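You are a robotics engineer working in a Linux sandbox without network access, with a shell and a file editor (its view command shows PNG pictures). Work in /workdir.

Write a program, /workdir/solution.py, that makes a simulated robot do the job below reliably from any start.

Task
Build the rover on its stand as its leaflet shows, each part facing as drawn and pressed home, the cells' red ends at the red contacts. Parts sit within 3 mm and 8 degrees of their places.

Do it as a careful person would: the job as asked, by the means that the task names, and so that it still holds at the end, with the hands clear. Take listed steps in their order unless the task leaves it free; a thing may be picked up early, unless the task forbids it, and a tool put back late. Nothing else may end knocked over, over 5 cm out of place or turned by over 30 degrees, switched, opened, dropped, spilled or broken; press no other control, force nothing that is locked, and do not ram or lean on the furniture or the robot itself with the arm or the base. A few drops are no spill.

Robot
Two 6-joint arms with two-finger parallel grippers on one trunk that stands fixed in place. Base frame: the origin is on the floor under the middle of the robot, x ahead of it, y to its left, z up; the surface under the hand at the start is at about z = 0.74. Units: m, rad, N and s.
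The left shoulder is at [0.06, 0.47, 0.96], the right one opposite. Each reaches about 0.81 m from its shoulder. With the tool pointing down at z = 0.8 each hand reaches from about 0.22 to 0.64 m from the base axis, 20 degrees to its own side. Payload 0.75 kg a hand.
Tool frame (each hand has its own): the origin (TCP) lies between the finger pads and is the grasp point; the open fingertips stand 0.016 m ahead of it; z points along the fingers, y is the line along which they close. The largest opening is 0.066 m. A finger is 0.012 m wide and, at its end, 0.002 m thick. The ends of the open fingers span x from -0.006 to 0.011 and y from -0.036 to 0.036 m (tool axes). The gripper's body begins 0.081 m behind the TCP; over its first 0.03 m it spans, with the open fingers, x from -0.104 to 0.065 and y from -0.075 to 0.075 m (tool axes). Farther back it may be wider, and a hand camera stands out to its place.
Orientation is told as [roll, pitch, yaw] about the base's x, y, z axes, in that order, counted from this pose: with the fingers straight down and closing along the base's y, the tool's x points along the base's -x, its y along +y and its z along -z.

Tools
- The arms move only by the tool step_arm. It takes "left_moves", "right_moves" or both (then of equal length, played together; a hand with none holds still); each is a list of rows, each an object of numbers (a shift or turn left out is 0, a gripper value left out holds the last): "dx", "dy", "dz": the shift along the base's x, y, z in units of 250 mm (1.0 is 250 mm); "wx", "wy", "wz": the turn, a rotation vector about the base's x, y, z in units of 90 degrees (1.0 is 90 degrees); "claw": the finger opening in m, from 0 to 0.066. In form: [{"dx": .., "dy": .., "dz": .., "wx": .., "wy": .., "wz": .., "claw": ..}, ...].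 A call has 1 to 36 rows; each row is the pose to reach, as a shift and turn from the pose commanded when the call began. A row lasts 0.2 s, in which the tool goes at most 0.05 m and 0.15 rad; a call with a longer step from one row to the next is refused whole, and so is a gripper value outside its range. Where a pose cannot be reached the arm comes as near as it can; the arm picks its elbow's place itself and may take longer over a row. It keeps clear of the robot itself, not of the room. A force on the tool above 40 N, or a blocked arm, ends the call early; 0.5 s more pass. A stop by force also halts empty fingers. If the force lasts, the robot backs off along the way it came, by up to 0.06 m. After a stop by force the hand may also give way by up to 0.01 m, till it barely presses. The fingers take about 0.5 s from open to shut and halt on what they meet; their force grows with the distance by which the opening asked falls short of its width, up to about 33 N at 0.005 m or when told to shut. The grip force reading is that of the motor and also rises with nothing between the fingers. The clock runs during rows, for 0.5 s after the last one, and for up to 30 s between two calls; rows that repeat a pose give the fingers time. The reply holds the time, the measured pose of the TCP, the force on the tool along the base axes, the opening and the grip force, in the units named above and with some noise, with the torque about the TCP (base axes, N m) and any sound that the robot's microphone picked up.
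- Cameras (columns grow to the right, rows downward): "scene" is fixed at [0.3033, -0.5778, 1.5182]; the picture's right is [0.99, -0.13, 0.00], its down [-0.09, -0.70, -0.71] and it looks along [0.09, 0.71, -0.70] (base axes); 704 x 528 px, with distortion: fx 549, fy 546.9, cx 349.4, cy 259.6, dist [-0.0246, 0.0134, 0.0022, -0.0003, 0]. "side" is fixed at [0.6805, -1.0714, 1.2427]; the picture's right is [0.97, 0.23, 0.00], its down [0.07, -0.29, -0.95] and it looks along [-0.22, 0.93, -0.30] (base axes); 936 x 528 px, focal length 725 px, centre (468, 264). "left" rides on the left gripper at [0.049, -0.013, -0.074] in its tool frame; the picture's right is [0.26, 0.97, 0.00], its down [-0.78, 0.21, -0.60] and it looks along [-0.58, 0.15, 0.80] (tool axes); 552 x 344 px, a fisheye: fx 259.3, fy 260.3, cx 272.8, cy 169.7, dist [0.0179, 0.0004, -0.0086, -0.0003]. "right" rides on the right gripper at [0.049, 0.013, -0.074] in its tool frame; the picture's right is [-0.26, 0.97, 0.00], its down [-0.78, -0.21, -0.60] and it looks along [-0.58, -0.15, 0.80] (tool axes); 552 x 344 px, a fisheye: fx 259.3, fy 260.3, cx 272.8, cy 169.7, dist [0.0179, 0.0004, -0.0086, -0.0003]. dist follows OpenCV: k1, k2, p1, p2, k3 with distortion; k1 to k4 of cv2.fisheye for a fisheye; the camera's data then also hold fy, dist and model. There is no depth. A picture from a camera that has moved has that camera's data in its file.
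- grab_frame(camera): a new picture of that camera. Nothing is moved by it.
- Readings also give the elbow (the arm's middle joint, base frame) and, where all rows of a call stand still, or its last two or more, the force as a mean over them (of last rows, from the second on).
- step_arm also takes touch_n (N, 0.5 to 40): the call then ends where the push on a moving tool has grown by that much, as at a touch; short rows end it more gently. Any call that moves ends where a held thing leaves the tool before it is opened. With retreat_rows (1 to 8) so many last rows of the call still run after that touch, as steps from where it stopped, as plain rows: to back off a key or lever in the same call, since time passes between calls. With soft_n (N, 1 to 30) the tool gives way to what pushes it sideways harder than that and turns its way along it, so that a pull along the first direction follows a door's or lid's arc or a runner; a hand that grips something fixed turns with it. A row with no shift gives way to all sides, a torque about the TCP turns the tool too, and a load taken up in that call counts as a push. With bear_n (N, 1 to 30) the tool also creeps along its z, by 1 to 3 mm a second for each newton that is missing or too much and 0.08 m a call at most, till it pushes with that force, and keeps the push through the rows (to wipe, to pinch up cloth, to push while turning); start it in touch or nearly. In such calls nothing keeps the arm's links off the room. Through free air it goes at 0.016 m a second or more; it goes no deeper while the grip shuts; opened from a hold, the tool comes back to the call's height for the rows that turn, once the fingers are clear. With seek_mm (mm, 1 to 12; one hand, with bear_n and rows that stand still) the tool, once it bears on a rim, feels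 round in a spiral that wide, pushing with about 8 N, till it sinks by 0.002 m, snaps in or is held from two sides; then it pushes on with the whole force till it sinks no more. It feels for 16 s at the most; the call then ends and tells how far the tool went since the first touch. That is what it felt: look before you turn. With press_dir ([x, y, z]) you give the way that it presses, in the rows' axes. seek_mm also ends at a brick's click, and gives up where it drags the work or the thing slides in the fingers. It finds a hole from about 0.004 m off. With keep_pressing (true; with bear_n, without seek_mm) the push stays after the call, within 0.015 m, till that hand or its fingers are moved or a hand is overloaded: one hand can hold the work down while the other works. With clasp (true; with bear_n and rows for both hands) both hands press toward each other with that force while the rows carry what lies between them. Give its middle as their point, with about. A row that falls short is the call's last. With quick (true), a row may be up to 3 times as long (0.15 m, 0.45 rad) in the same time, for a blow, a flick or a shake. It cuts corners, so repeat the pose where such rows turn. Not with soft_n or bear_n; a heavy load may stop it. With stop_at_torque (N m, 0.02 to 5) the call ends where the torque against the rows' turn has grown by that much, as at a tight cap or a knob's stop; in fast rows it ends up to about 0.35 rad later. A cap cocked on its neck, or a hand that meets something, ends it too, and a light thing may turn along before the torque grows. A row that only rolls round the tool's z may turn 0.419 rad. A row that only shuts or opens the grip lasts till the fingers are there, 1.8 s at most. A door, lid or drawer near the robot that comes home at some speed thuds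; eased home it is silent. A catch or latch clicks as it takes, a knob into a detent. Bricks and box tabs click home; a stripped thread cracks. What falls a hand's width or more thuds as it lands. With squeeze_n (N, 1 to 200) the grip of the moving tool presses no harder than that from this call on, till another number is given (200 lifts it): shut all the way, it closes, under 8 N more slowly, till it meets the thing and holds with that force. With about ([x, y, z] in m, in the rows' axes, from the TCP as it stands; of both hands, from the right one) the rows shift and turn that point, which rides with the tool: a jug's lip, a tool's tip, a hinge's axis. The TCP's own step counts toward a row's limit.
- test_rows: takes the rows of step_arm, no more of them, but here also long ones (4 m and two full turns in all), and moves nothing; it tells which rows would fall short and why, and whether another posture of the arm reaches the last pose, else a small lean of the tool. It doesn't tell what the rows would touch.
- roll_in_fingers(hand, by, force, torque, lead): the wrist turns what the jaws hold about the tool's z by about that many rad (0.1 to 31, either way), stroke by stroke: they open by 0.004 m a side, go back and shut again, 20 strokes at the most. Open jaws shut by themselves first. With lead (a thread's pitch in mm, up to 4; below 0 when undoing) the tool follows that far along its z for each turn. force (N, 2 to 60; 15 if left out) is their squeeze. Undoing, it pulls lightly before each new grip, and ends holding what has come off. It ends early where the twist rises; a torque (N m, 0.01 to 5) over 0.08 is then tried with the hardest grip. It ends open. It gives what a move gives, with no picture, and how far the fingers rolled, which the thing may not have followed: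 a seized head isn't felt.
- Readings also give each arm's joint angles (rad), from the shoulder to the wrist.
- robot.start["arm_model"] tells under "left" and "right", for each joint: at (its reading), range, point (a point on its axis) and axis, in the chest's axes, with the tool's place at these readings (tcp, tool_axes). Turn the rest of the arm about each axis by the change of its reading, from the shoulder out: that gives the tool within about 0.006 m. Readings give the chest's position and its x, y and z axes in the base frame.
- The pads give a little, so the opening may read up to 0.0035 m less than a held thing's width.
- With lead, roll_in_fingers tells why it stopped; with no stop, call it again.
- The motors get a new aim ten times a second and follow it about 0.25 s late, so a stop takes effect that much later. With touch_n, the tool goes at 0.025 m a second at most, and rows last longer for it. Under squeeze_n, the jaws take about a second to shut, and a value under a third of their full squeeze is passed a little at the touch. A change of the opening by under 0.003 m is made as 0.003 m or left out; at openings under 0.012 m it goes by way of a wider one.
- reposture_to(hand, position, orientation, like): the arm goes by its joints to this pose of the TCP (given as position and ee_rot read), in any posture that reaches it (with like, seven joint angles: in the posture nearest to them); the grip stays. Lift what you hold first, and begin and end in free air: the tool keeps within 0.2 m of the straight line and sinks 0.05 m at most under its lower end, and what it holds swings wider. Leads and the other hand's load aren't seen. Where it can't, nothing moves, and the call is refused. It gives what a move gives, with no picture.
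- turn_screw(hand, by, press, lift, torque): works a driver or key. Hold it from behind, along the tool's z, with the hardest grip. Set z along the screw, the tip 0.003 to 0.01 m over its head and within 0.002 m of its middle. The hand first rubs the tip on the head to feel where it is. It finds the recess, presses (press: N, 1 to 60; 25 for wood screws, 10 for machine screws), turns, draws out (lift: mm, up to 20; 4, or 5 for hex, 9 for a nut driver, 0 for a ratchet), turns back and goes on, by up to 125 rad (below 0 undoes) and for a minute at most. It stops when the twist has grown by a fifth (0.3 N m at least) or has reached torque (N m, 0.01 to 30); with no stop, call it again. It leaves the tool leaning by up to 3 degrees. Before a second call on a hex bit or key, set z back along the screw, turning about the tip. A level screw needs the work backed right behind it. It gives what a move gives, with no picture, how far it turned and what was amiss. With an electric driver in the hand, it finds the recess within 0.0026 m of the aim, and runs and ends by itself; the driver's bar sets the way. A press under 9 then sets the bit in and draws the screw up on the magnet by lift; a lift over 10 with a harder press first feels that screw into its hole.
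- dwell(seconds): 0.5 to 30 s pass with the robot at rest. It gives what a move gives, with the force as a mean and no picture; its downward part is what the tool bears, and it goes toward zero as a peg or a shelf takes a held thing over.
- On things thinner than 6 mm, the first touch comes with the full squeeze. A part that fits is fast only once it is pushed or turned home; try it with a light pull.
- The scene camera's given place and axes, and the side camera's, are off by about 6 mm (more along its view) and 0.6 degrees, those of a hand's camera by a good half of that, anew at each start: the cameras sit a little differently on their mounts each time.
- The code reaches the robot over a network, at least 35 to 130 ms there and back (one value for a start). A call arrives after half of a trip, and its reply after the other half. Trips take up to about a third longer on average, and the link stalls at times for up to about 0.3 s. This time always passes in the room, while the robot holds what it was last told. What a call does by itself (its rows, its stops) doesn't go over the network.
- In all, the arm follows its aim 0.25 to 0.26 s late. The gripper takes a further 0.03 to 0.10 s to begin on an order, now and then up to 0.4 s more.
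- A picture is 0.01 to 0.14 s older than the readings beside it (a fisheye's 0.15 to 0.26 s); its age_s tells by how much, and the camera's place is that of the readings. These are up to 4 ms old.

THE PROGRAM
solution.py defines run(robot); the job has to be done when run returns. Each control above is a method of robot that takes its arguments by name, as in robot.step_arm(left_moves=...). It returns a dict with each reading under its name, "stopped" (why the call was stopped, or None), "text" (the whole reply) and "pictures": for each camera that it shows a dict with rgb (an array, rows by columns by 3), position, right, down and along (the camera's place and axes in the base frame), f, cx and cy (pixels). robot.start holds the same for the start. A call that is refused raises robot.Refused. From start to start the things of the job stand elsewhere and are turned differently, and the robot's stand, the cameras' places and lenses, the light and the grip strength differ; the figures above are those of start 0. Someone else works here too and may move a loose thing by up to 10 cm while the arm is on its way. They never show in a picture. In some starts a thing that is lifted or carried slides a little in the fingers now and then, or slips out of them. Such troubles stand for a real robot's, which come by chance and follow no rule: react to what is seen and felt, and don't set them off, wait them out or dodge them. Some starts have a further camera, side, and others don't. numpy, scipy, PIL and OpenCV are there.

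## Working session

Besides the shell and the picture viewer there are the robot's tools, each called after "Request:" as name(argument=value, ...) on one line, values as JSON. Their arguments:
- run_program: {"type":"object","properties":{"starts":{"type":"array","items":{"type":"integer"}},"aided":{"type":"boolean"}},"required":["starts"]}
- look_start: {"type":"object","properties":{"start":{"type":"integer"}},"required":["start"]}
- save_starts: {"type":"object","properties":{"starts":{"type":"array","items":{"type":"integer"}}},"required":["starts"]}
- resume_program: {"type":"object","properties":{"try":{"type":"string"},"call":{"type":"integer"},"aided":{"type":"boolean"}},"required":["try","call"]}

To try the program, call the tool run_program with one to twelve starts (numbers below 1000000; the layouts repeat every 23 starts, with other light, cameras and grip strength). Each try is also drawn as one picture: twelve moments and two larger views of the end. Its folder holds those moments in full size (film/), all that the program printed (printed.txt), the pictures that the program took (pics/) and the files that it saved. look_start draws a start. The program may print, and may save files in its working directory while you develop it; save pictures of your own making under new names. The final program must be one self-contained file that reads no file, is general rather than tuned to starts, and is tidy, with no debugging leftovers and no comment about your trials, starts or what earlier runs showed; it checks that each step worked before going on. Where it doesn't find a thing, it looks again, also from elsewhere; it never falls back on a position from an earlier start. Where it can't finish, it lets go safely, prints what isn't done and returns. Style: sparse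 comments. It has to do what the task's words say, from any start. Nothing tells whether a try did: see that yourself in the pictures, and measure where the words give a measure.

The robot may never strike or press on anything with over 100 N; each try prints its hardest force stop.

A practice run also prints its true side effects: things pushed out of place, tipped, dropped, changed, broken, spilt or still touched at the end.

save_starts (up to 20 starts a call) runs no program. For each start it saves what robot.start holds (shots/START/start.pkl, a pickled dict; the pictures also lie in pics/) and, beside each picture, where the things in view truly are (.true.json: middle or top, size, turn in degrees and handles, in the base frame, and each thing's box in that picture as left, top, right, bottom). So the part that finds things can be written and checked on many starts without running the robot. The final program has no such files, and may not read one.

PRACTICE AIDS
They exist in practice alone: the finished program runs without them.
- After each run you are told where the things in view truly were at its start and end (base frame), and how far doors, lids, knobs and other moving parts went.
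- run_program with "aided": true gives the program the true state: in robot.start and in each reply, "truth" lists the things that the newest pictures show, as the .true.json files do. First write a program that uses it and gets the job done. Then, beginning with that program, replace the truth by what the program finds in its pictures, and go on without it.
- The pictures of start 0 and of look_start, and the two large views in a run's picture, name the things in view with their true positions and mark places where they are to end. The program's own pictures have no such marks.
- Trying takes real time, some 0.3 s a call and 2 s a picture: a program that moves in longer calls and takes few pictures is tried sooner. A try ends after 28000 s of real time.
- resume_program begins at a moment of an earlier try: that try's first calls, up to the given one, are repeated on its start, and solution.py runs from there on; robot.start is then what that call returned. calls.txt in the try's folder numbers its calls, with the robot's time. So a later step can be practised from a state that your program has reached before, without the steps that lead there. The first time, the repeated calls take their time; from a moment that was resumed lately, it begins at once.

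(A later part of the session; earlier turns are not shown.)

View /workdir/tmp/a.png

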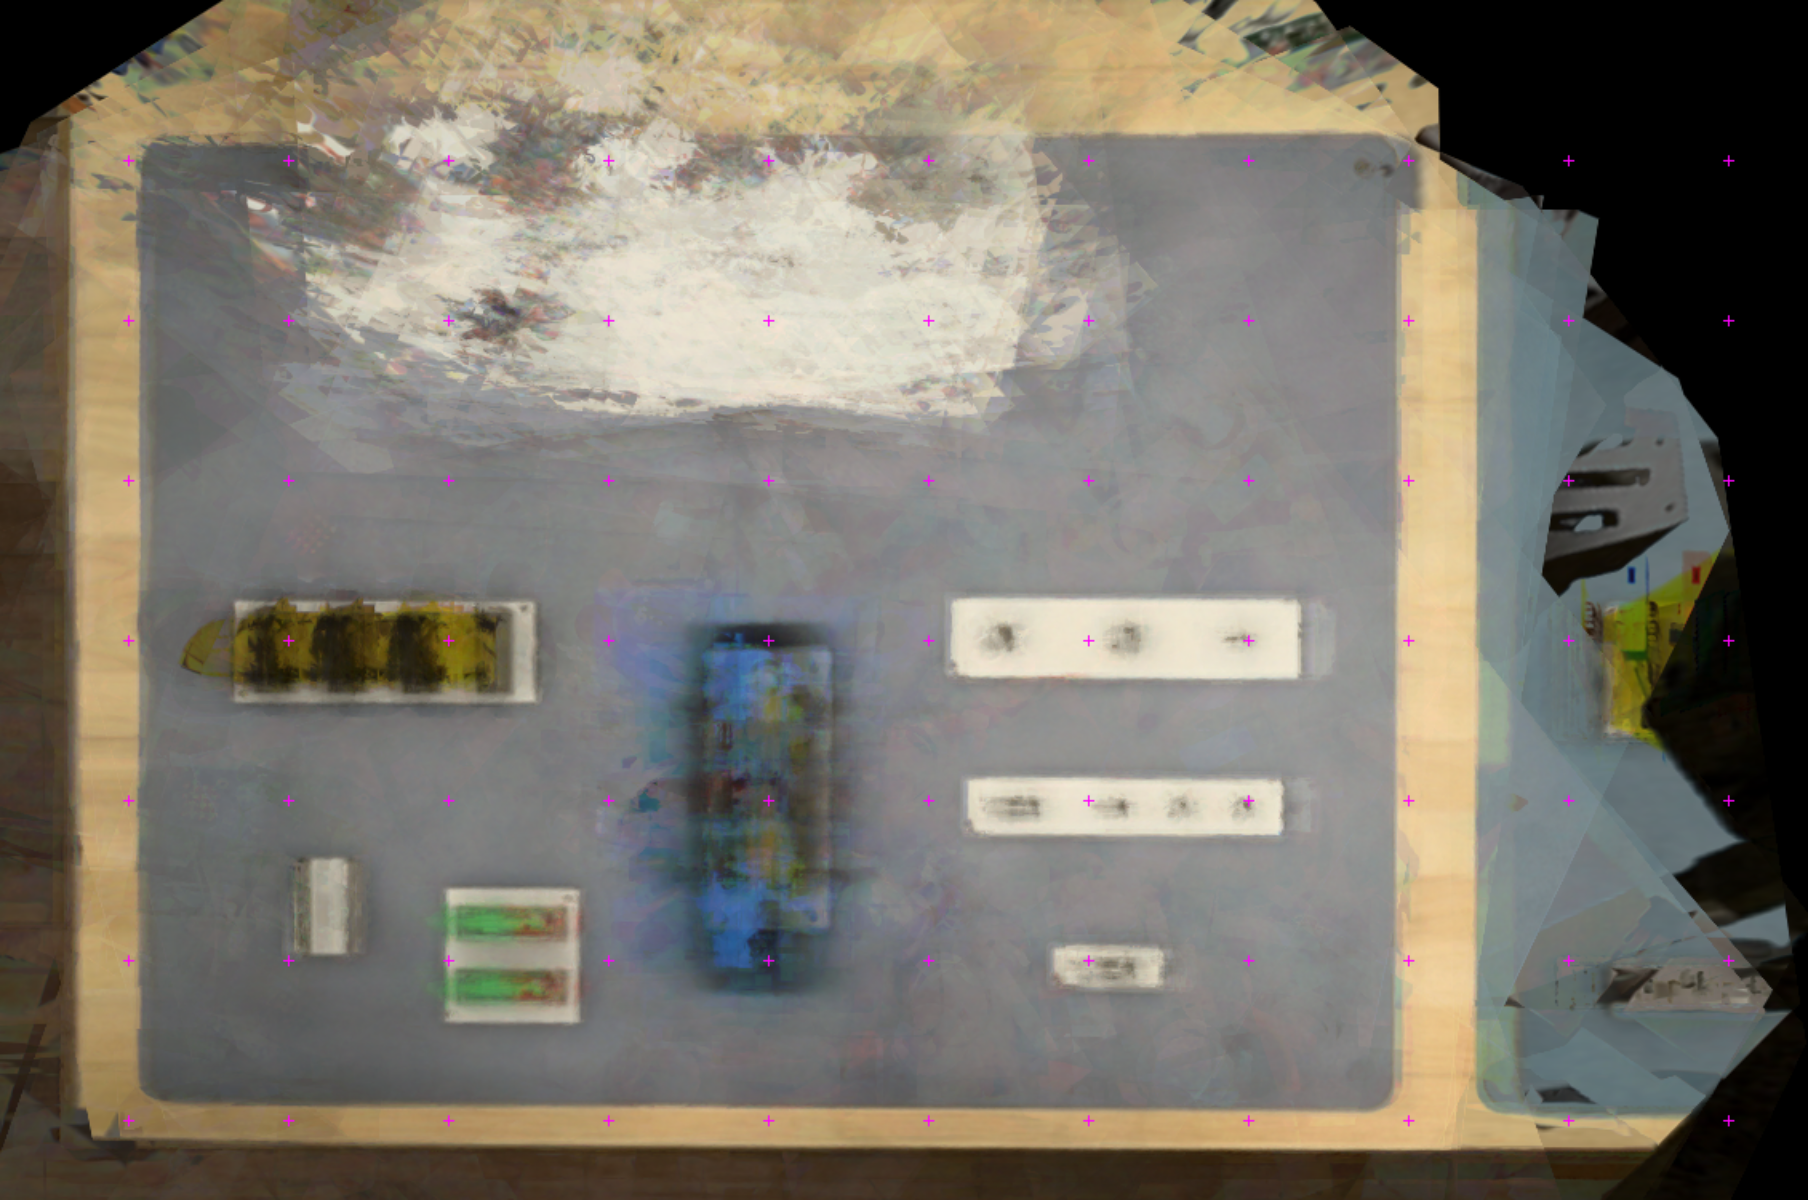

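View /workdir/tmp/b.png

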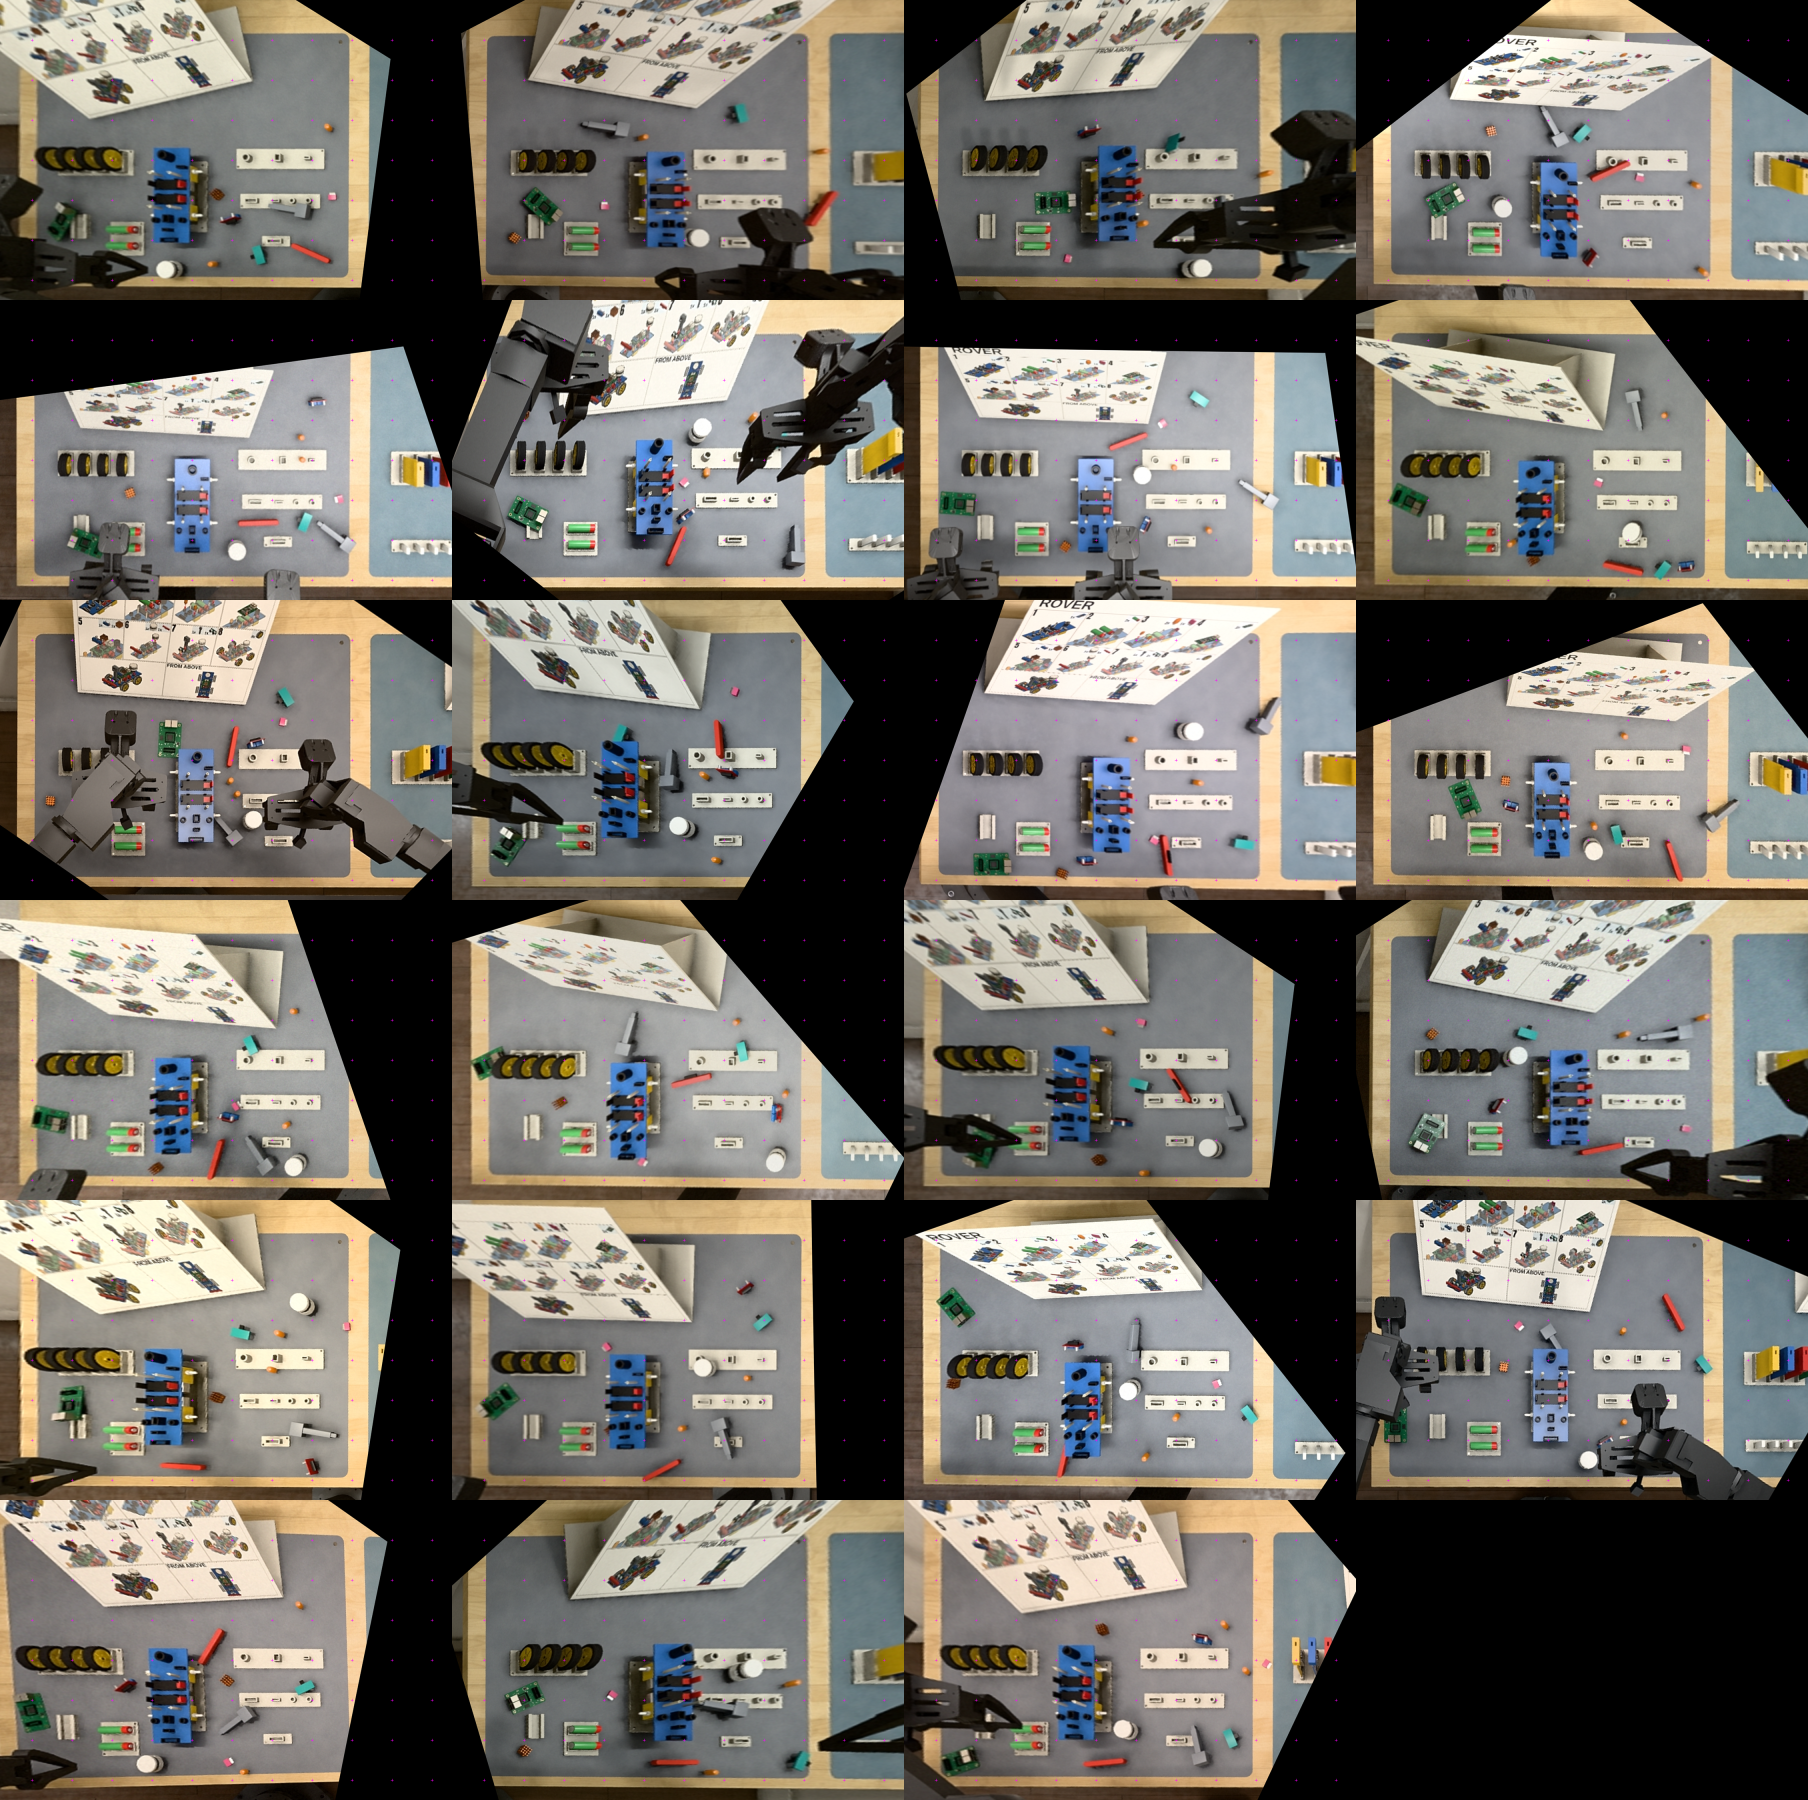

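```bash
cd /workdir && ls -la . src tmp runs | head -120
```

```text
.:
total 76
drwxr-xr-x  8 agent agent 4096 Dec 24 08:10 .
drwxr-xr-x 22 root  root  4096 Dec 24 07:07 ..
-rw-r--r--  1 agent agent 1278 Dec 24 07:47 body.py
-rw-r--r--  1 agent agent 4643 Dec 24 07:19 dev.py
-rw-r--r--  1 agent agent 1825 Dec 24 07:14 lib.py
-rw-r--r--  1 agent agent 4162 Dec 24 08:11 models_dev.py
drwxr-xr-x  2 agent agent 4096 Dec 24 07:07 pics
drwxr-xr-x 11 agent agent 4096 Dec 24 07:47 runs
drwxr-xr-x 28 agent agent 4096 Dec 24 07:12 shots
-rw-r--r--  1 agent agent 5921 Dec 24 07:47 solution.py
drwxr-xr-x  2 agent agent 4096 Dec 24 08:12 src
drwxr-xr-x  3 agent agent 4096 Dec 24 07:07 start0
drwxr-xr-x  2 agent agent 4096 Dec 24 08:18 tmp
-rw-r--r--  1 agent agent 5618 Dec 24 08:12 vdev.py

runs:
total 44
drwxr-xr-x 11 agent agent 4096 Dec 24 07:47 .
drwxr-xr-x  8 agent agent 4096 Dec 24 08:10 ..
drwxr-xr-x  3 agent agent 4096 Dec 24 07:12 003_start1
drwxr-xr-x  4 agent agent 4096 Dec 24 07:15 004_start0
drwxr-xr-x  4 agent agent 4096 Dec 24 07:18 005_start0
drwxr-xr-x  4 agent agent 4096 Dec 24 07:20 006_start4
drwxr-xr-x  4 agent agent 4096 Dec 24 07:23 007_start4
drwxr-xr-x  4 agent agent 4096 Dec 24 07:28 008_start19
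drwxr-xr-x  4 agent agent 4096 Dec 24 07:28 008_start6
drwxr-xr-x  4 agent agent 4096 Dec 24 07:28 008_start8
drwxr-xr-x  4 agent agent 4096 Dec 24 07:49 009_start4

src:
total 32
drwxr-xr-x 2 agent agent 4096 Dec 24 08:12 .
drwxr-xr-x 8 agent agent 4096 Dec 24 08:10 ..
-rw-r--r-- 1 agent agent 8026 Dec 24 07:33 a_geom.py
-rw-r--r-- 1 agent agent 3323 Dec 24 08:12 b_kin.py
-rw-r--r-- 1 agent agent 9787 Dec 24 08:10 c_vis.py

tmp:
total 9696
drwxr-xr-x 2 agent agent    4096 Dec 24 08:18 .
drwxr-xr-x 8 agent agent    4096 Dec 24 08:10 ..
-rw-r--r-- 1 agent agent 2103772 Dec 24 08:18 a.png
-rw-r--r-- 1 agent agent 4244107 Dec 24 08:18 b.png
-rw-r--r-- 1 agent agent    4275 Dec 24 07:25 ba.py
-rw-r--r-- 1 agent agent     531 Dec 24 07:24 big.py
-rw-r--r-- 1 agent agent 3423816 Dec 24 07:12 c.png
-rw-r--r-- 1 agent agent    1361 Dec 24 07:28 crops.py
-rw-r--r-- 1 agent agent     945 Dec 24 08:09 f.py
-rw-r--r-- 1 agent agent     782 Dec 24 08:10 f2.py
-rw-r--r-- 1 agent agent     833 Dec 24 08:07 g.py
-rw-r--r-- 1 agent agent     655 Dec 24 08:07 h.py
-rw-r--r-- 1 agent agent    1523 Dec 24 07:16 k.py
-rw-r--r-- 1 agent agent     249 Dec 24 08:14 m.py
-rw-r--r-- 1 agent agent     543 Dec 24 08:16 mm.py
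-rw-r--r-- 1 agent agent   12085 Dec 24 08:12 s1.pkl
-rw-r--r-- 1 agent agent    1484 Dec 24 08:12 s1.py
-rw-r--r-- 1 agent agent   12119 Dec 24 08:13 s2.pkl
-rw-r--r-- 1 agent agent     759 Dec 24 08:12 s2.py
-rw-r--r-- 1 agent agent     778 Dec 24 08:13 s3.py
-rw-r--r-- 1 agent agent    2022 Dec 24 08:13 s4.py
-rw-r--r-- 1 agent agent    2059 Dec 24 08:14 s5.py
-rw-r--r-- 1 agent agent     622 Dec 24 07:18 sheet.py
-rw-r--r-- 1 agent agent     545 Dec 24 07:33 t1.py
-rw-r--r-- 1 agent agent     901 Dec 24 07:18 top.py
-rw-r--r-- 1 agent agent    1507 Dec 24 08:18 top2.py
-rw-r--r-- 1 agent agent     954 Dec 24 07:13 tr.py
-rw-r--r-- 1 agent agent   29194 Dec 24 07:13 tr.txt
```

```bash
cd /workdir && cat src/a_geom.py src/b_kin.py src/c_vis.py
```

```text
import itertools

import cv2
import numpy as np
from scipy.optimize import least_squares
from scipy.spatial import ConvexHull, cKDTree
from scipy.spatial.transform import Rotation

# Lengths are in millimetres; a pose is a 4 x 4 matrix.
EX, EY, EZ = np.eye(3)
DEG = np.pi / 180


# ---------------------------------------------------------------- poses

def unit(v):
    v = np.asarray(v, float)
    return v / np.maximum(np.linalg.norm(v, axis=-1, keepdims=True), 1e-12)


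def rot(vector):
    return cv2.Rodrigues(np.asarray(vector, float))[0]


def rotvec(R):
    return Rotation.from_matrix(R[:3, :3]).as_rotvec()


def pose(p=(0, 0, 0), R=None):
    T = np.eye(4)
    T[:3, 3] = p
    if R is not None:
        T[:3, :3] = R
    return T


def inv(T):
    return pose(-T[:3, :3].T @ T[:3, 3], T[:3, :3].T)


def apply(T, points):
    return np.asarray(points, float) @ T[:3, :3].T + T[:3, 3]


def shifted(T, by):
    return pose(T[:3, 3] + by, T[:3, :3])


def nudged(T, step):
    """T shifted by step[:3] and turned about its own origin by step[3:]."""
    return pose(T[:3, 3] + step[:3], rot(step[3:]) @ T[:3, :3])


def between(A, B):
    """The step that nudges A to B."""
    return np.r_[B[:3, 3] - A[:3, 3], rotvec(B[:3, :3] @ A[:3, :3].T)]


def apart(A, B):
    step = between(A, B)
    return np.linalg.norm(step[:3]), np.linalg.norm(step[3:])


def swing(a, b):
    """The smallest rotation that takes direction a to b."""
    a, b = unit(a), unit(b)
    axis = np.cross(a, b)
    if np.linalg.norm(axis) < 1e-9:
        axis = np.cross(a, EX if abs(a[0]) < 0.9 else EY)
    return rot(unit(axis) * np.arccos(np.clip(a @ b, -1, 1)))


# ---------------------------------------------------------------- solids

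def rectangle(hx, hy, corner=0.0):
    if not corner:
        return np.array([(hx, hy), (-hx, hy), (-hx, -hy), (hx, -hy)], float)
    a = np.linspace(0, np.pi / 2, 5)
    arc = np.c_[hx - corner + corner * np.cos(a), hy - corner + corner * np.sin(a)]
    return np.vstack([arc * s for s in ((1, 1), (-1, 1), (-1, -1), (1, -1))])


def circle(r):
    n = 12 if r < 3.2 else 20 if r < 12 else 32
    a = np.arange(n) * 2 * np.pi / n
    return np.c_[np.cos(a), np.sin(a)] * r * (1 + (np.pi / n) ** 2 / 3)


def loft(rings, at, axis):
    points = np.vstack([np.c_[ring + at, np.full(len(ring), h)] for ring, h in rings])
    return points[:, {"z": [0, 1, 2], "y": [0, 2, 1], "x": [2, 0, 1]}[axis]]


def box(colour, at, half, span, wall=0.0, corner=0.0, axis="z"):
    """An upright block, or with a wall a socket; at and half are across the axis."""
    outer = loft([(rectangle(*half, corner), h) for h in span], at, axis)
    hole = loft([(rectangle(half[0] - wall, half[1] - wall), h) for h in span], at, axis) if wall else None
    return colour, outer, hole


def rod(colour, at, profile, bore=0.0, axis="z"):
    """A turned piece; profile lists (radius, height)."""
    outer = loft([(circle(r), h) for r, h in profile], at, axis)
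    hole = loft([(circle(bore), h) for _, h in (profile[0], profile[-1])], at, axis) if bore else None
    return colour, outer, hole


def hull(points):
    """Planes of the convex hull, and its edges as (vertex, vertex, plane, plane)."""
    h = ConvexHull(points)
    planes, face = np.unique(np.round(h.equations, 4) + 0.0, axis=0, return_inverse=True)
    face = face.ravel()
    edges = [(*np.delete(h.simplices[i], k), face[i], face[j])
             for i in range(len(face)) for k, j in enumerate(h.neighbors[i])
             if i < j and planes[face[i], :3] @ planes[face[j], :3] < 0.9999]
    return planes, np.array(edges)


class Shape:
    """Convex solids, some with a hole through them, and points along their edges."""

    def __init__(self, solids, spacing=1.0):
        self.solids, self.colours, rows, vertices = [], [], [], []
        for colour, outer, hole in solids:
            planes, bore = None, None
            for points in (outer, hole):
                if points is None:
                    continue
                found, edges = hull(points)
                base = sum(map(len, vertices))
                vertices.append(points)
                for i, j, a, b in edges:
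                    n = max(1, int(np.linalg.norm(points[i] - points[j]) / spacing))
                    rows += [(base + i, base + j, (k + 0.5) / n, *found[a, :3], *found[b, :3], len(self.solids))
                             for k in range(n)]
                if points is outer:
                    planes = found
                else:
                    bore = found[np.abs(found[:, :3] @ unit(hole[len(hole) // 2] - hole[0])) < 0.5]
            self.solids.append((planes, bore, outer))
            self.colours.append(COLOUR_NAMES.index(colour))
        self.colours = np.array(self.colours)
        self.centres = np.array([(v.min(0) + v.max(0)) / 2 for _, _, v in self.solids])
        self.radii = np.array([np.linalg.norm(v - c, axis=1).max() for (_, _, v), c in zip(self.solids, self.centres)])
        self.vertices = np.vstack(vertices)
        rows = np.array(rows)
        self.ends, self.share = rows[:, :2].astype(int), rows[:, 2:3]
        a, b = self.vertices[self.ends[:, 0]], self.vertices[self.ends[:, 1]]
        self.points, self.tangents = a + (b - a) * self.share, unit(b - a)
        self.normals = rows[:, 3:9].reshape(-1, 2, 3)
        self.owner = rows[:, 9].astype(int)
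        self.sharp = (self.normals[:, 0] * self.normals[:, 1]).sum(1) < 0.7
        self.spacing = spacing
        self.lot = (np.arange(len(rows)) * 0.618034) % 1
        self.middle = (self.vertices.min(0) + self.vertices.max(0)) / 2
        self.radius = np.linalg.norm(self.vertices - self.middle, axis=1).max()

    def cast(self, origin, rays):
        """Depth, solid and normal of the first hit of each ray."""
        depth, which, normal = np.full(len(rays), np.inf), np.full(len(rays), -1), np.zeros((len(rays), 3))
        to = self.centres - origin
        along = to @ rays.T
        near = along > np.sqrt(np.maximum((to * to).sum(1) - self.radii ** 2, 0))[:, None] - 1e-6
        near[(to * to).sum(1) < self.radii ** 2] = True
        for k in np.flatnonzero(near.any(1)):
            index = np.flatnonzero(near[k])
            planes, bore, _ = self.solids[k]
            t0, n0, t1, _ = self.chord(planes, origin, rays[index])
            if bore is not None:
                h0, _, h1, n1 = self.chord(bore, origin, rays[index])
                within = (h0 < t0) & (t0 < h1)
                t0 = np.where(within, h1, t0)
                n0[within] = -n1[within]
            hit = (t0 < t1) & (t0 > 0) & (t0 < depth[index])
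            index = index[hit]
            depth[index], which[index], normal[index] = t0[hit], k, n0[hit]
        return depth, which, normal

    @staticmethod
    def chord(planes, origin, rays):
        slope = rays @ planes[:, :3].T
        slope[np.abs(slope) < 1e-9] = 1e-9
        t = -(planes[:, :3] @ origin + planes[:, 3]) / slope
        entry, leave = np.where(slope < 0, t, -np.inf), np.where(slope > 0, t, np.inf)
        i, j, row = entry.argmax(1), leave.argmin(1), np.arange(len(rays))
        return entry[row, i], planes[i, :3], leave[row, j], planes[j, :3]


def cast(bodies, origin, rays):
    """Depth, colour, normal and body of the first hit among (shape, pose) pairs."""
    n = len(rays)
    depth, colour, normal, body = np.full(n, np.inf), np.full(n, -1), np.zeros((n, 3)), np.full(n, -1)
    for k, (shape, T) in enumerate(bodies):
        R = T[:3, :3]
        to = apply(T, shape.middle) - origin
        reach = to @ to - shape.radius ** 2
        index = np.flatnonzero(rays @ to > np.sqrt(reach)) if reach > 0 else np.arange(n)
        if not len(index):
            continue
        d, which, nrm = shape.cast((origin - T[:3, 3]) @ R, rays[index] @ R)
        hit = d < depth[index]
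        index = index[hit]
        depth[index], colour[index], normal[index], body[index] = d[hit], shape.colours[which[hit]], nrm[hit] @ R.T, k
    return depth, colour, normal, body


# ---------------------------------------------------------------- kinematics

UPPER_ARM, FOREARM, HAND_LENGTH = np.array([59.6, 0, 300.0]), 300.0, 199.7
JOINT_RANGE = np.array([(-3.05, 3.05), (-1.81, 1.22), (0.04, 3.1), (-3.05, 3.05), (-1.83, 2.2), (-3.05, 3.05)])
TOOL_DOWN = np.diag([-1.0, 1, -1])


def about(axis, angle):
    """Rotation matrices about a coordinate axis, for any array of angles."""
    i, j = (axis + 1) % 3, (axis + 2) % 3
    R = np.zeros(np.shape(angle) + (3, 3))
    R[..., axis, axis] = 1
    R[..., i, i] = R[..., j, j] = np.cos(angle)
    R[..., j, i] = np.sin(angle)
    R[..., i, j] = -R[..., j, i]
    return R


def poses(p, R):
    T = np.zeros(np.broadcast_shapes(np.shape(p)[:-1], np.shape(R)[:-2]) + (4, 4))
    T[..., :3, :3], T[..., :3, 3], T[..., 3, 3] = R, p, 1
    return T


class Chain:
    """One arm's six joints; side is -1 for the left arm and 1 for the right one."""

    def __init__(self, side, shoulder):
        self.side, self.shoulder = side, np.array(shoulder, float)

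    def links(self, q):
        """Frames of the upper arm, forearm, wrist and tool; elbow and wrist points."""
        q = np.moveaxis(np.asarray(q, float), -1, 0)
        upper = about(2, self.side * q[0]) @ about(1, q[1])
        fore = upper @ about(1, q[2])
        wrist = fore @ about(2, self.side * q[3]) @ about(1, q[4])
        elbow = self.shoulder + upper @ UPPER_ARM
        return upper, fore, wrist, wrist @ about(2, self.side * q[5]), elbow, elbow + fore[..., 2] * FOREARM

    def forward(self, q):
        *_, R, _, wrist = self.links(q)
        return poses(wrist + R[..., 2] * HAND_LENGTH, R)

    def solve(self, T):
        """Joint angles with the elbow up, and the distance from shoulder to wrist."""
        R = T[..., :3, :3]
        w = T[..., :3, 3] - R[..., 2] * HAND_LENGTH - self.shoulder
        reach, upper = np.linalg.norm(w, axis=-1), np.linalg.norm(UPPER_ARM)
        crank = np.arctan2(UPPER_ARM[0], UPPER_ARM[2])
        bend = np.arccos(np.clip((reach ** 2 - upper ** 2 - FOREARM ** 2) / (2 * upper * FOREARM), -1, 1))
        waist = np.arctan2(w[..., 1], w[..., 0])
        lift = (np.arctan2(np.hypot(w[..., 0], w[..., 1]), w[..., 2]) - crank
                - np.arctan2(FOREARM * np.sin(bend), upper + FOREARM * np.cos(bend)))
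        M = np.swapaxes(about(2, waist) @ about(1, lift + bend + crank), -1, -2) @ R
        q = [self.side * waist, lift, bend + crank, self.side * np.arctan2(M[..., 1, 2], M[..., 0, 2]),
             np.arccos(np.clip(M[..., 2, 2], -1, 1)), self.side * np.arctan2(M[..., 2, 1], -M[..., 2, 0])]
        return np.stack(q, -1), reach

    def jacobian(self, q):
        """How the tool is nudged by each joint."""
        upper, fore, wrist, R, elbow, centre = self.links(q)
        axes = np.array([self.side * EZ, upper[:, 1], upper[:, 1], self.side * fore[:, 2], wrist[:, 1], self.side * R[:, 2]])
        levers = centre + R[:, 2] * HAND_LENGTH - np.array([self.shoulder, self.shoulder, elbow, centre, centre, centre])
        return np.c_[np.cross(axes, levers), axes].T


def nominal_mount(side):
    along, right = unit([-0.5768, -0.1527 * side, 0.8025]), unit([-0.256 * side, 0.9667, 0])
    down = unit(np.cross(along, right))
    return pose([48.7, 12.9 * side, -73.7], np.c_[np.cross(down, along), down, along])


# ---------------------------------------------------------------- pictures

class Picture:
    """A camera picture; T is the camera's pose in whatever frame the caller works in."""

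    def __init__(self, data):
        self.rgb = data["rgb"]
        self.focal = np.array([data["f"], data.get("fy", data["f"])])
        self.centre = np.array([data["cx"], data["cy"]])
        self.dist = np.array(data.get("dist", np.zeros(5)), float)
        self.fisheye = data.get("model") == "fisheye"
        u, _, v = np.linalg.svd(np.array([data["right"], data["down"], data["along"]]).T)
        self.T = pose(np.array(data["position"]) * 1000, u @ v)
        self.size = np.array(self.rgb.shape[1::-1])
        self.smooth = cv2.GaussianBlur(self.rgb.astype(np.float32), (0, 0), 0.6)
        self.grey = np.array([125, 120, 125], np.float32)

    def tones(self, rgb):
        """Brightness and two hue coordinates, measured against the mat."""
        x = rgb / self.grey
        mean = x.mean(-1)
        return np.stack([np.log(mean + 0.12), (x[..., 0] - x[..., 1]) / (mean + 0.25),
                         ((x[..., 0] + x[..., 1]) / 2 - x[..., 2]) / (mean + 0.25)], -1)

    def project(self, points):
        x, y, z = ((np.atleast_2d(points) - self.T[:3, 3]) @ self.T[:3, :3]).T
        d = self.dist
        if self.fisheye:
            r = np.maximum(np.hypot(x, y), 1e-9)
            a = np.minimum(np.arctan2(r, z), 1.6)
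            s = a * (1 + a * a * (d[0] + a * a * (d[1] + a * a * (d[2] + a * a * d[3])))) / r
            s = np.where(a < 1.3, s, 3 / r)
            return np.c_[x * s, y * s] * self.focal + self.centre
        x, y = np.clip(np.array([x, y]) / np.maximum(z, 1e-3), -1.5, 1.5)
        r2 = x * x + y * y
        s = 1 + r2 * (d[0] + r2 * (d[1] + r2 * d[4]))
        return np.c_[x * s + 2 * d[2] * x * y + d[3] * (r2 + 2 * x * x),
                     y * s + 2 * d[3] * x * y + d[2] * (r2 + 2 * y * y)] * self.focal + self.centre

    def rays(self, pixels):
        x, y = ((np.atleast_2d(pixels) - self.centre) / self.focal).T
        d = self.dist
        if self.fisheye:
            r = np.maximum(np.hypot(x, y), 1e-9)
            a = r
            for _ in range(5):
                a = r / (1 + a * a * (d[0] + a * a * (d[1] + a * a * (d[2] + a * a * d[3]))))
            return np.c_[x * np.sin(a) / r, y * np.sin(a) / r, np.cos(a)] @ self.T[:3, :3].T
        u, v = x, y
        for _ in range(5):
            r2 = u * u + v * v
            s = 1 + r2 * (d[0] + r2 * (d[1] + r2 * d[4]))
            u, v = ((x - 2 * d[2] * u * v - d[3] * (r2 + 2 * u * u)) / s,
                    (y - 2 * d[3] * u * v - d[2] * (r2 + 2 * v * v)) / s)
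        return unit(np.c_[u, v, np.ones_like(u)]) @ self.T[:3, :3].T

    def inside(self, pixels, margin=3):
        ok = ((pixels >= margin) & (pixels <= self.size - 1 - margin)).all(-1)
        if self.fisheye:
            ok &= np.linalg.norm(pixels - self.centre, axis=-1) < 0.485 * self.size[0] - margin
        return ok

    def on_plane(self, pixels, z):
        rays = self.rays(pixels)
        return self.T[:3, 3] + rays * ((z - self.T[2, 3]) / np.minimum(rays[:, 2], -1e-3))[:, None]


def likeness(tones, colours):
    """How well each row of tones suits that row's colour, from 0 to 1."""
    z = (tones - TONE_MEANS[colours][:, None]) @ TONE_SCALES[colours]
    return 1 / (1 + ((z * z).sum(-1) / 9) ** 2)


def sample(image, pixels):
    flat = pixels.reshape(-1, 2).astype(np.float32)
    padded = np.resize(flat, (len(flat) // 512 + 1, 512, 2))
    values = cv2.remap(image, padded, None, cv2.INTER_LINEAR, borderMode=cv2.BORDER_REPLICATE)
    return values.reshape(-1, *image.shape[2:])[:len(flat)].reshape(*pixels.shape[:-1], *image.shape[2:])


class Outline:
    """The edge points of a body that a picture should show, with their matches in it."""

    def __init__(self, picture, shape, T, others=(), gap=3.0):
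        self.picture = picture
        eye = picture.T[:3, 3]
        local = shape.points - apply(inv(T), eye)
        facing = (shape.normals * local[:, None]).sum(2) < 0
        reach = np.linalg.norm(local, axis=1)
        index = np.flatnonzero((shape.sharp | (facing[:, 0] != facing[:, 1]))
                               & (shape.lot * gap < shape.spacing * picture.focal[0] / reach))
        X = apply(T, shape.points[index])
        pixels = picture.project(X)
        along = picture.project(X + 0.1 * shape.tangents[index] @ T[:3, :3].T) - pixels
        keep = picture.inside(pixels) & (np.linalg.norm(along, axis=1) * reach[index] > 0.03 * picture.focal[0])
        index, pixels, across = index[keep], pixels[keep], unit(along[keep])[:, ::-1] * (1, -1)
        probes = pixels + np.array([-0.12, 0.12, -1.8, 1.8])[:, None, None] * across
        hits = cast([(shape, T), *others], eye, picture.rays(probes.reshape(-1, 2)))
        depth, colour, normal, body = (h.reshape(4, len(index), *h.shape[1:]) for h in hits)
        depth = np.minimum(depth, 1e5)
        step = np.abs(depth[0] - depth[1]) > 1.5 + reach[index] * 0.005
        keep = ((np.abs(depth[:2].min(0) - reach[index]) < 0.5 + reach[index] * 0.006)
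                & ((colour[0] != colour[1]) | step | ((normal[0] * normal[1]).sum(1) < 0.75))
                & ~(colour == COLOUR_NAMES.index("blind")).any(0))
        clean = [(colour[k] == colour[k + 2]) & (((normal[k] * normal[k + 2]).sum(1) > 0.5) | (body[k] < 0)) for k in (0, 1)]
        self.index, self.pixels, self.across = index[keep], pixels[keep], across[keep]
        self.points = shape.points[self.index]
        self.sides = colour[:2, keep].T
        self.upward = normal[:2, keep, 2].T
        self.clean = (clean[0] & clean[1])[keep]

    def match(self, width):
        """Looks across each edge point for the likeliest colour steps."""
        pace = 0.5 if width <= 4 else 1.0
        offsets = np.arange(-width - 3, width + 3.01, pace)
        grid = self.pixels[:, None] + offsets[None, :, None] * self.across[:, None]
        along = (self.across[:, ::-1] * (1, -1))[:, None]
        profile = sum(sample(self.picture.smooth, grid + k * along) for k in (-1.2, 0, 1.2)) / 3
        k = int(1 / pace)
        slope = np.zeros_like(profile)
        slope[:, k:-k] = profile[:, 2 * k:] - profile[:, :-2 * k]
        size = np.linalg.norm(slope, axis=2)
        before, after = np.roll(size, 1, 1), np.roll(size, -1, 1)
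        peak = (size > before) & (size >= after) & (np.abs(offsets) <= width)
        fine = offsets + pace * 0.5 * (before - after) / np.minimum(before + after - 2 * size, -1e-6)
        score = peak * self.plausible(profile, size, 2 * k)
        best = np.argsort(-score, 1)[:, :5]
        self.offsets, self.scores = np.take_along_axis(fine, best, 1), np.take_along_axis(score, best, 1)
        self.offsets[self.scores <= 0] = 0
        self.scores *= np.where(self.clean, 1, 0.3)[:, None]
        return self

    def plausible(self, profile, size, k):
        tones = self.picture.tones(profile)
        near, far = np.roll(tones, k, 1), np.roll(tones, -k, 1)
        a, b = self.sides.T
        fits = []
        for own, other, here in ((a, b, near), (b, a, far)):
            known = likeness(here, own)
            rival = likeness(here, other)
            fits.append(np.where((own < 0)[:, None], 0.8 - 0.7 * rival, known / np.maximum(known + 0.5 * rival * (own != other)[:, None], 0.7)))
        return fits[0] * fits[1] * np.where(a == b, 0.4, 1.5)[:, None] * size ** 2 / (size ** 2 + 12 ** 2)

    def linear(self, T):
        """Where the points lie across their edges at pose T, and how that changes with a nudge."""
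        X = apply(T, self.points)
        pixels = self.picture.project(X)
        gradient = np.stack([((self.picture.project(X + 0.01 * e) - pixels) * self.across).sum(1) * 100
                             for e in (EX, EY, EZ)], 1)
        return ((pixels - self.pixels) * self.across).sum(1), np.c_[gradient, np.cross(X - T[:3, 3], gradient)]

    def assign(self, now, sigma):
        """Weight and residual of each point, its matches weighed by how near they lie."""
        gaps = self.offsets - now[:, None]
        w = self.scores * np.exp(-0.5 * (gaps / sigma) ** 2)
        total = w.sum(1)
        return total / (total + 0.15), (w * gaps).sum(1) / (total + 1e-9)


def belief(shift, turn, R=np.eye(3)):
    """Information matrix for standard errors in mm and degrees along the axes R."""
    blocks = [R @ np.diag(1 / np.broadcast_to(s, 3) ** 2.0) @ R.T for s in (np.array(shift), np.array(turn) * DEG)]
    return np.block([[blocks[0], np.zeros((3, 3))], [np.zeros((3, 3)), blocks[1]]])


def fit_edges(shape, T, views, prior, widths=(8, 4, 2), anchor=None, gap=3.0):
    """Fits a body's pose to (picture, other bodies) views; gives the pose, its information and the outlines."""
    anchor = T if anchor is None else anchor
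    for width in widths:
        outlines = [Outline(p, shape, T, others, gap).match(width) for p, others in views]
        outlines = [o for o in outlines if len(o.index)]
        lines = [o.linear(T) for o in outlines]
        step, held, info = np.zeros(6), between(T, anchor), np.zeros((6, 6))
        for sigma in np.geomspace(width * 0.6, max(width * 0.15, 0.45), 8):
            info, pull = np.zeros((6, 6)), prior @ (held - step)
            for outline, (now, J) in zip(outlines, lines):
                w, r = outline.assign(now + J @ step, sigma)
                w = w / (1.0 + sigma ** 2)
                info, pull = info + (J.T * w) @ J, pull + J.T @ (w * r)
            step = step + np.linalg.solve(info + prior, pull)
        T = nudged(T, step)
        for outline, (now, J) in zip(outlines, lines):
            outline.weights, outline.residuals = outline.assign(now + J @ step, 0.7)
    return T, info, outlines
```

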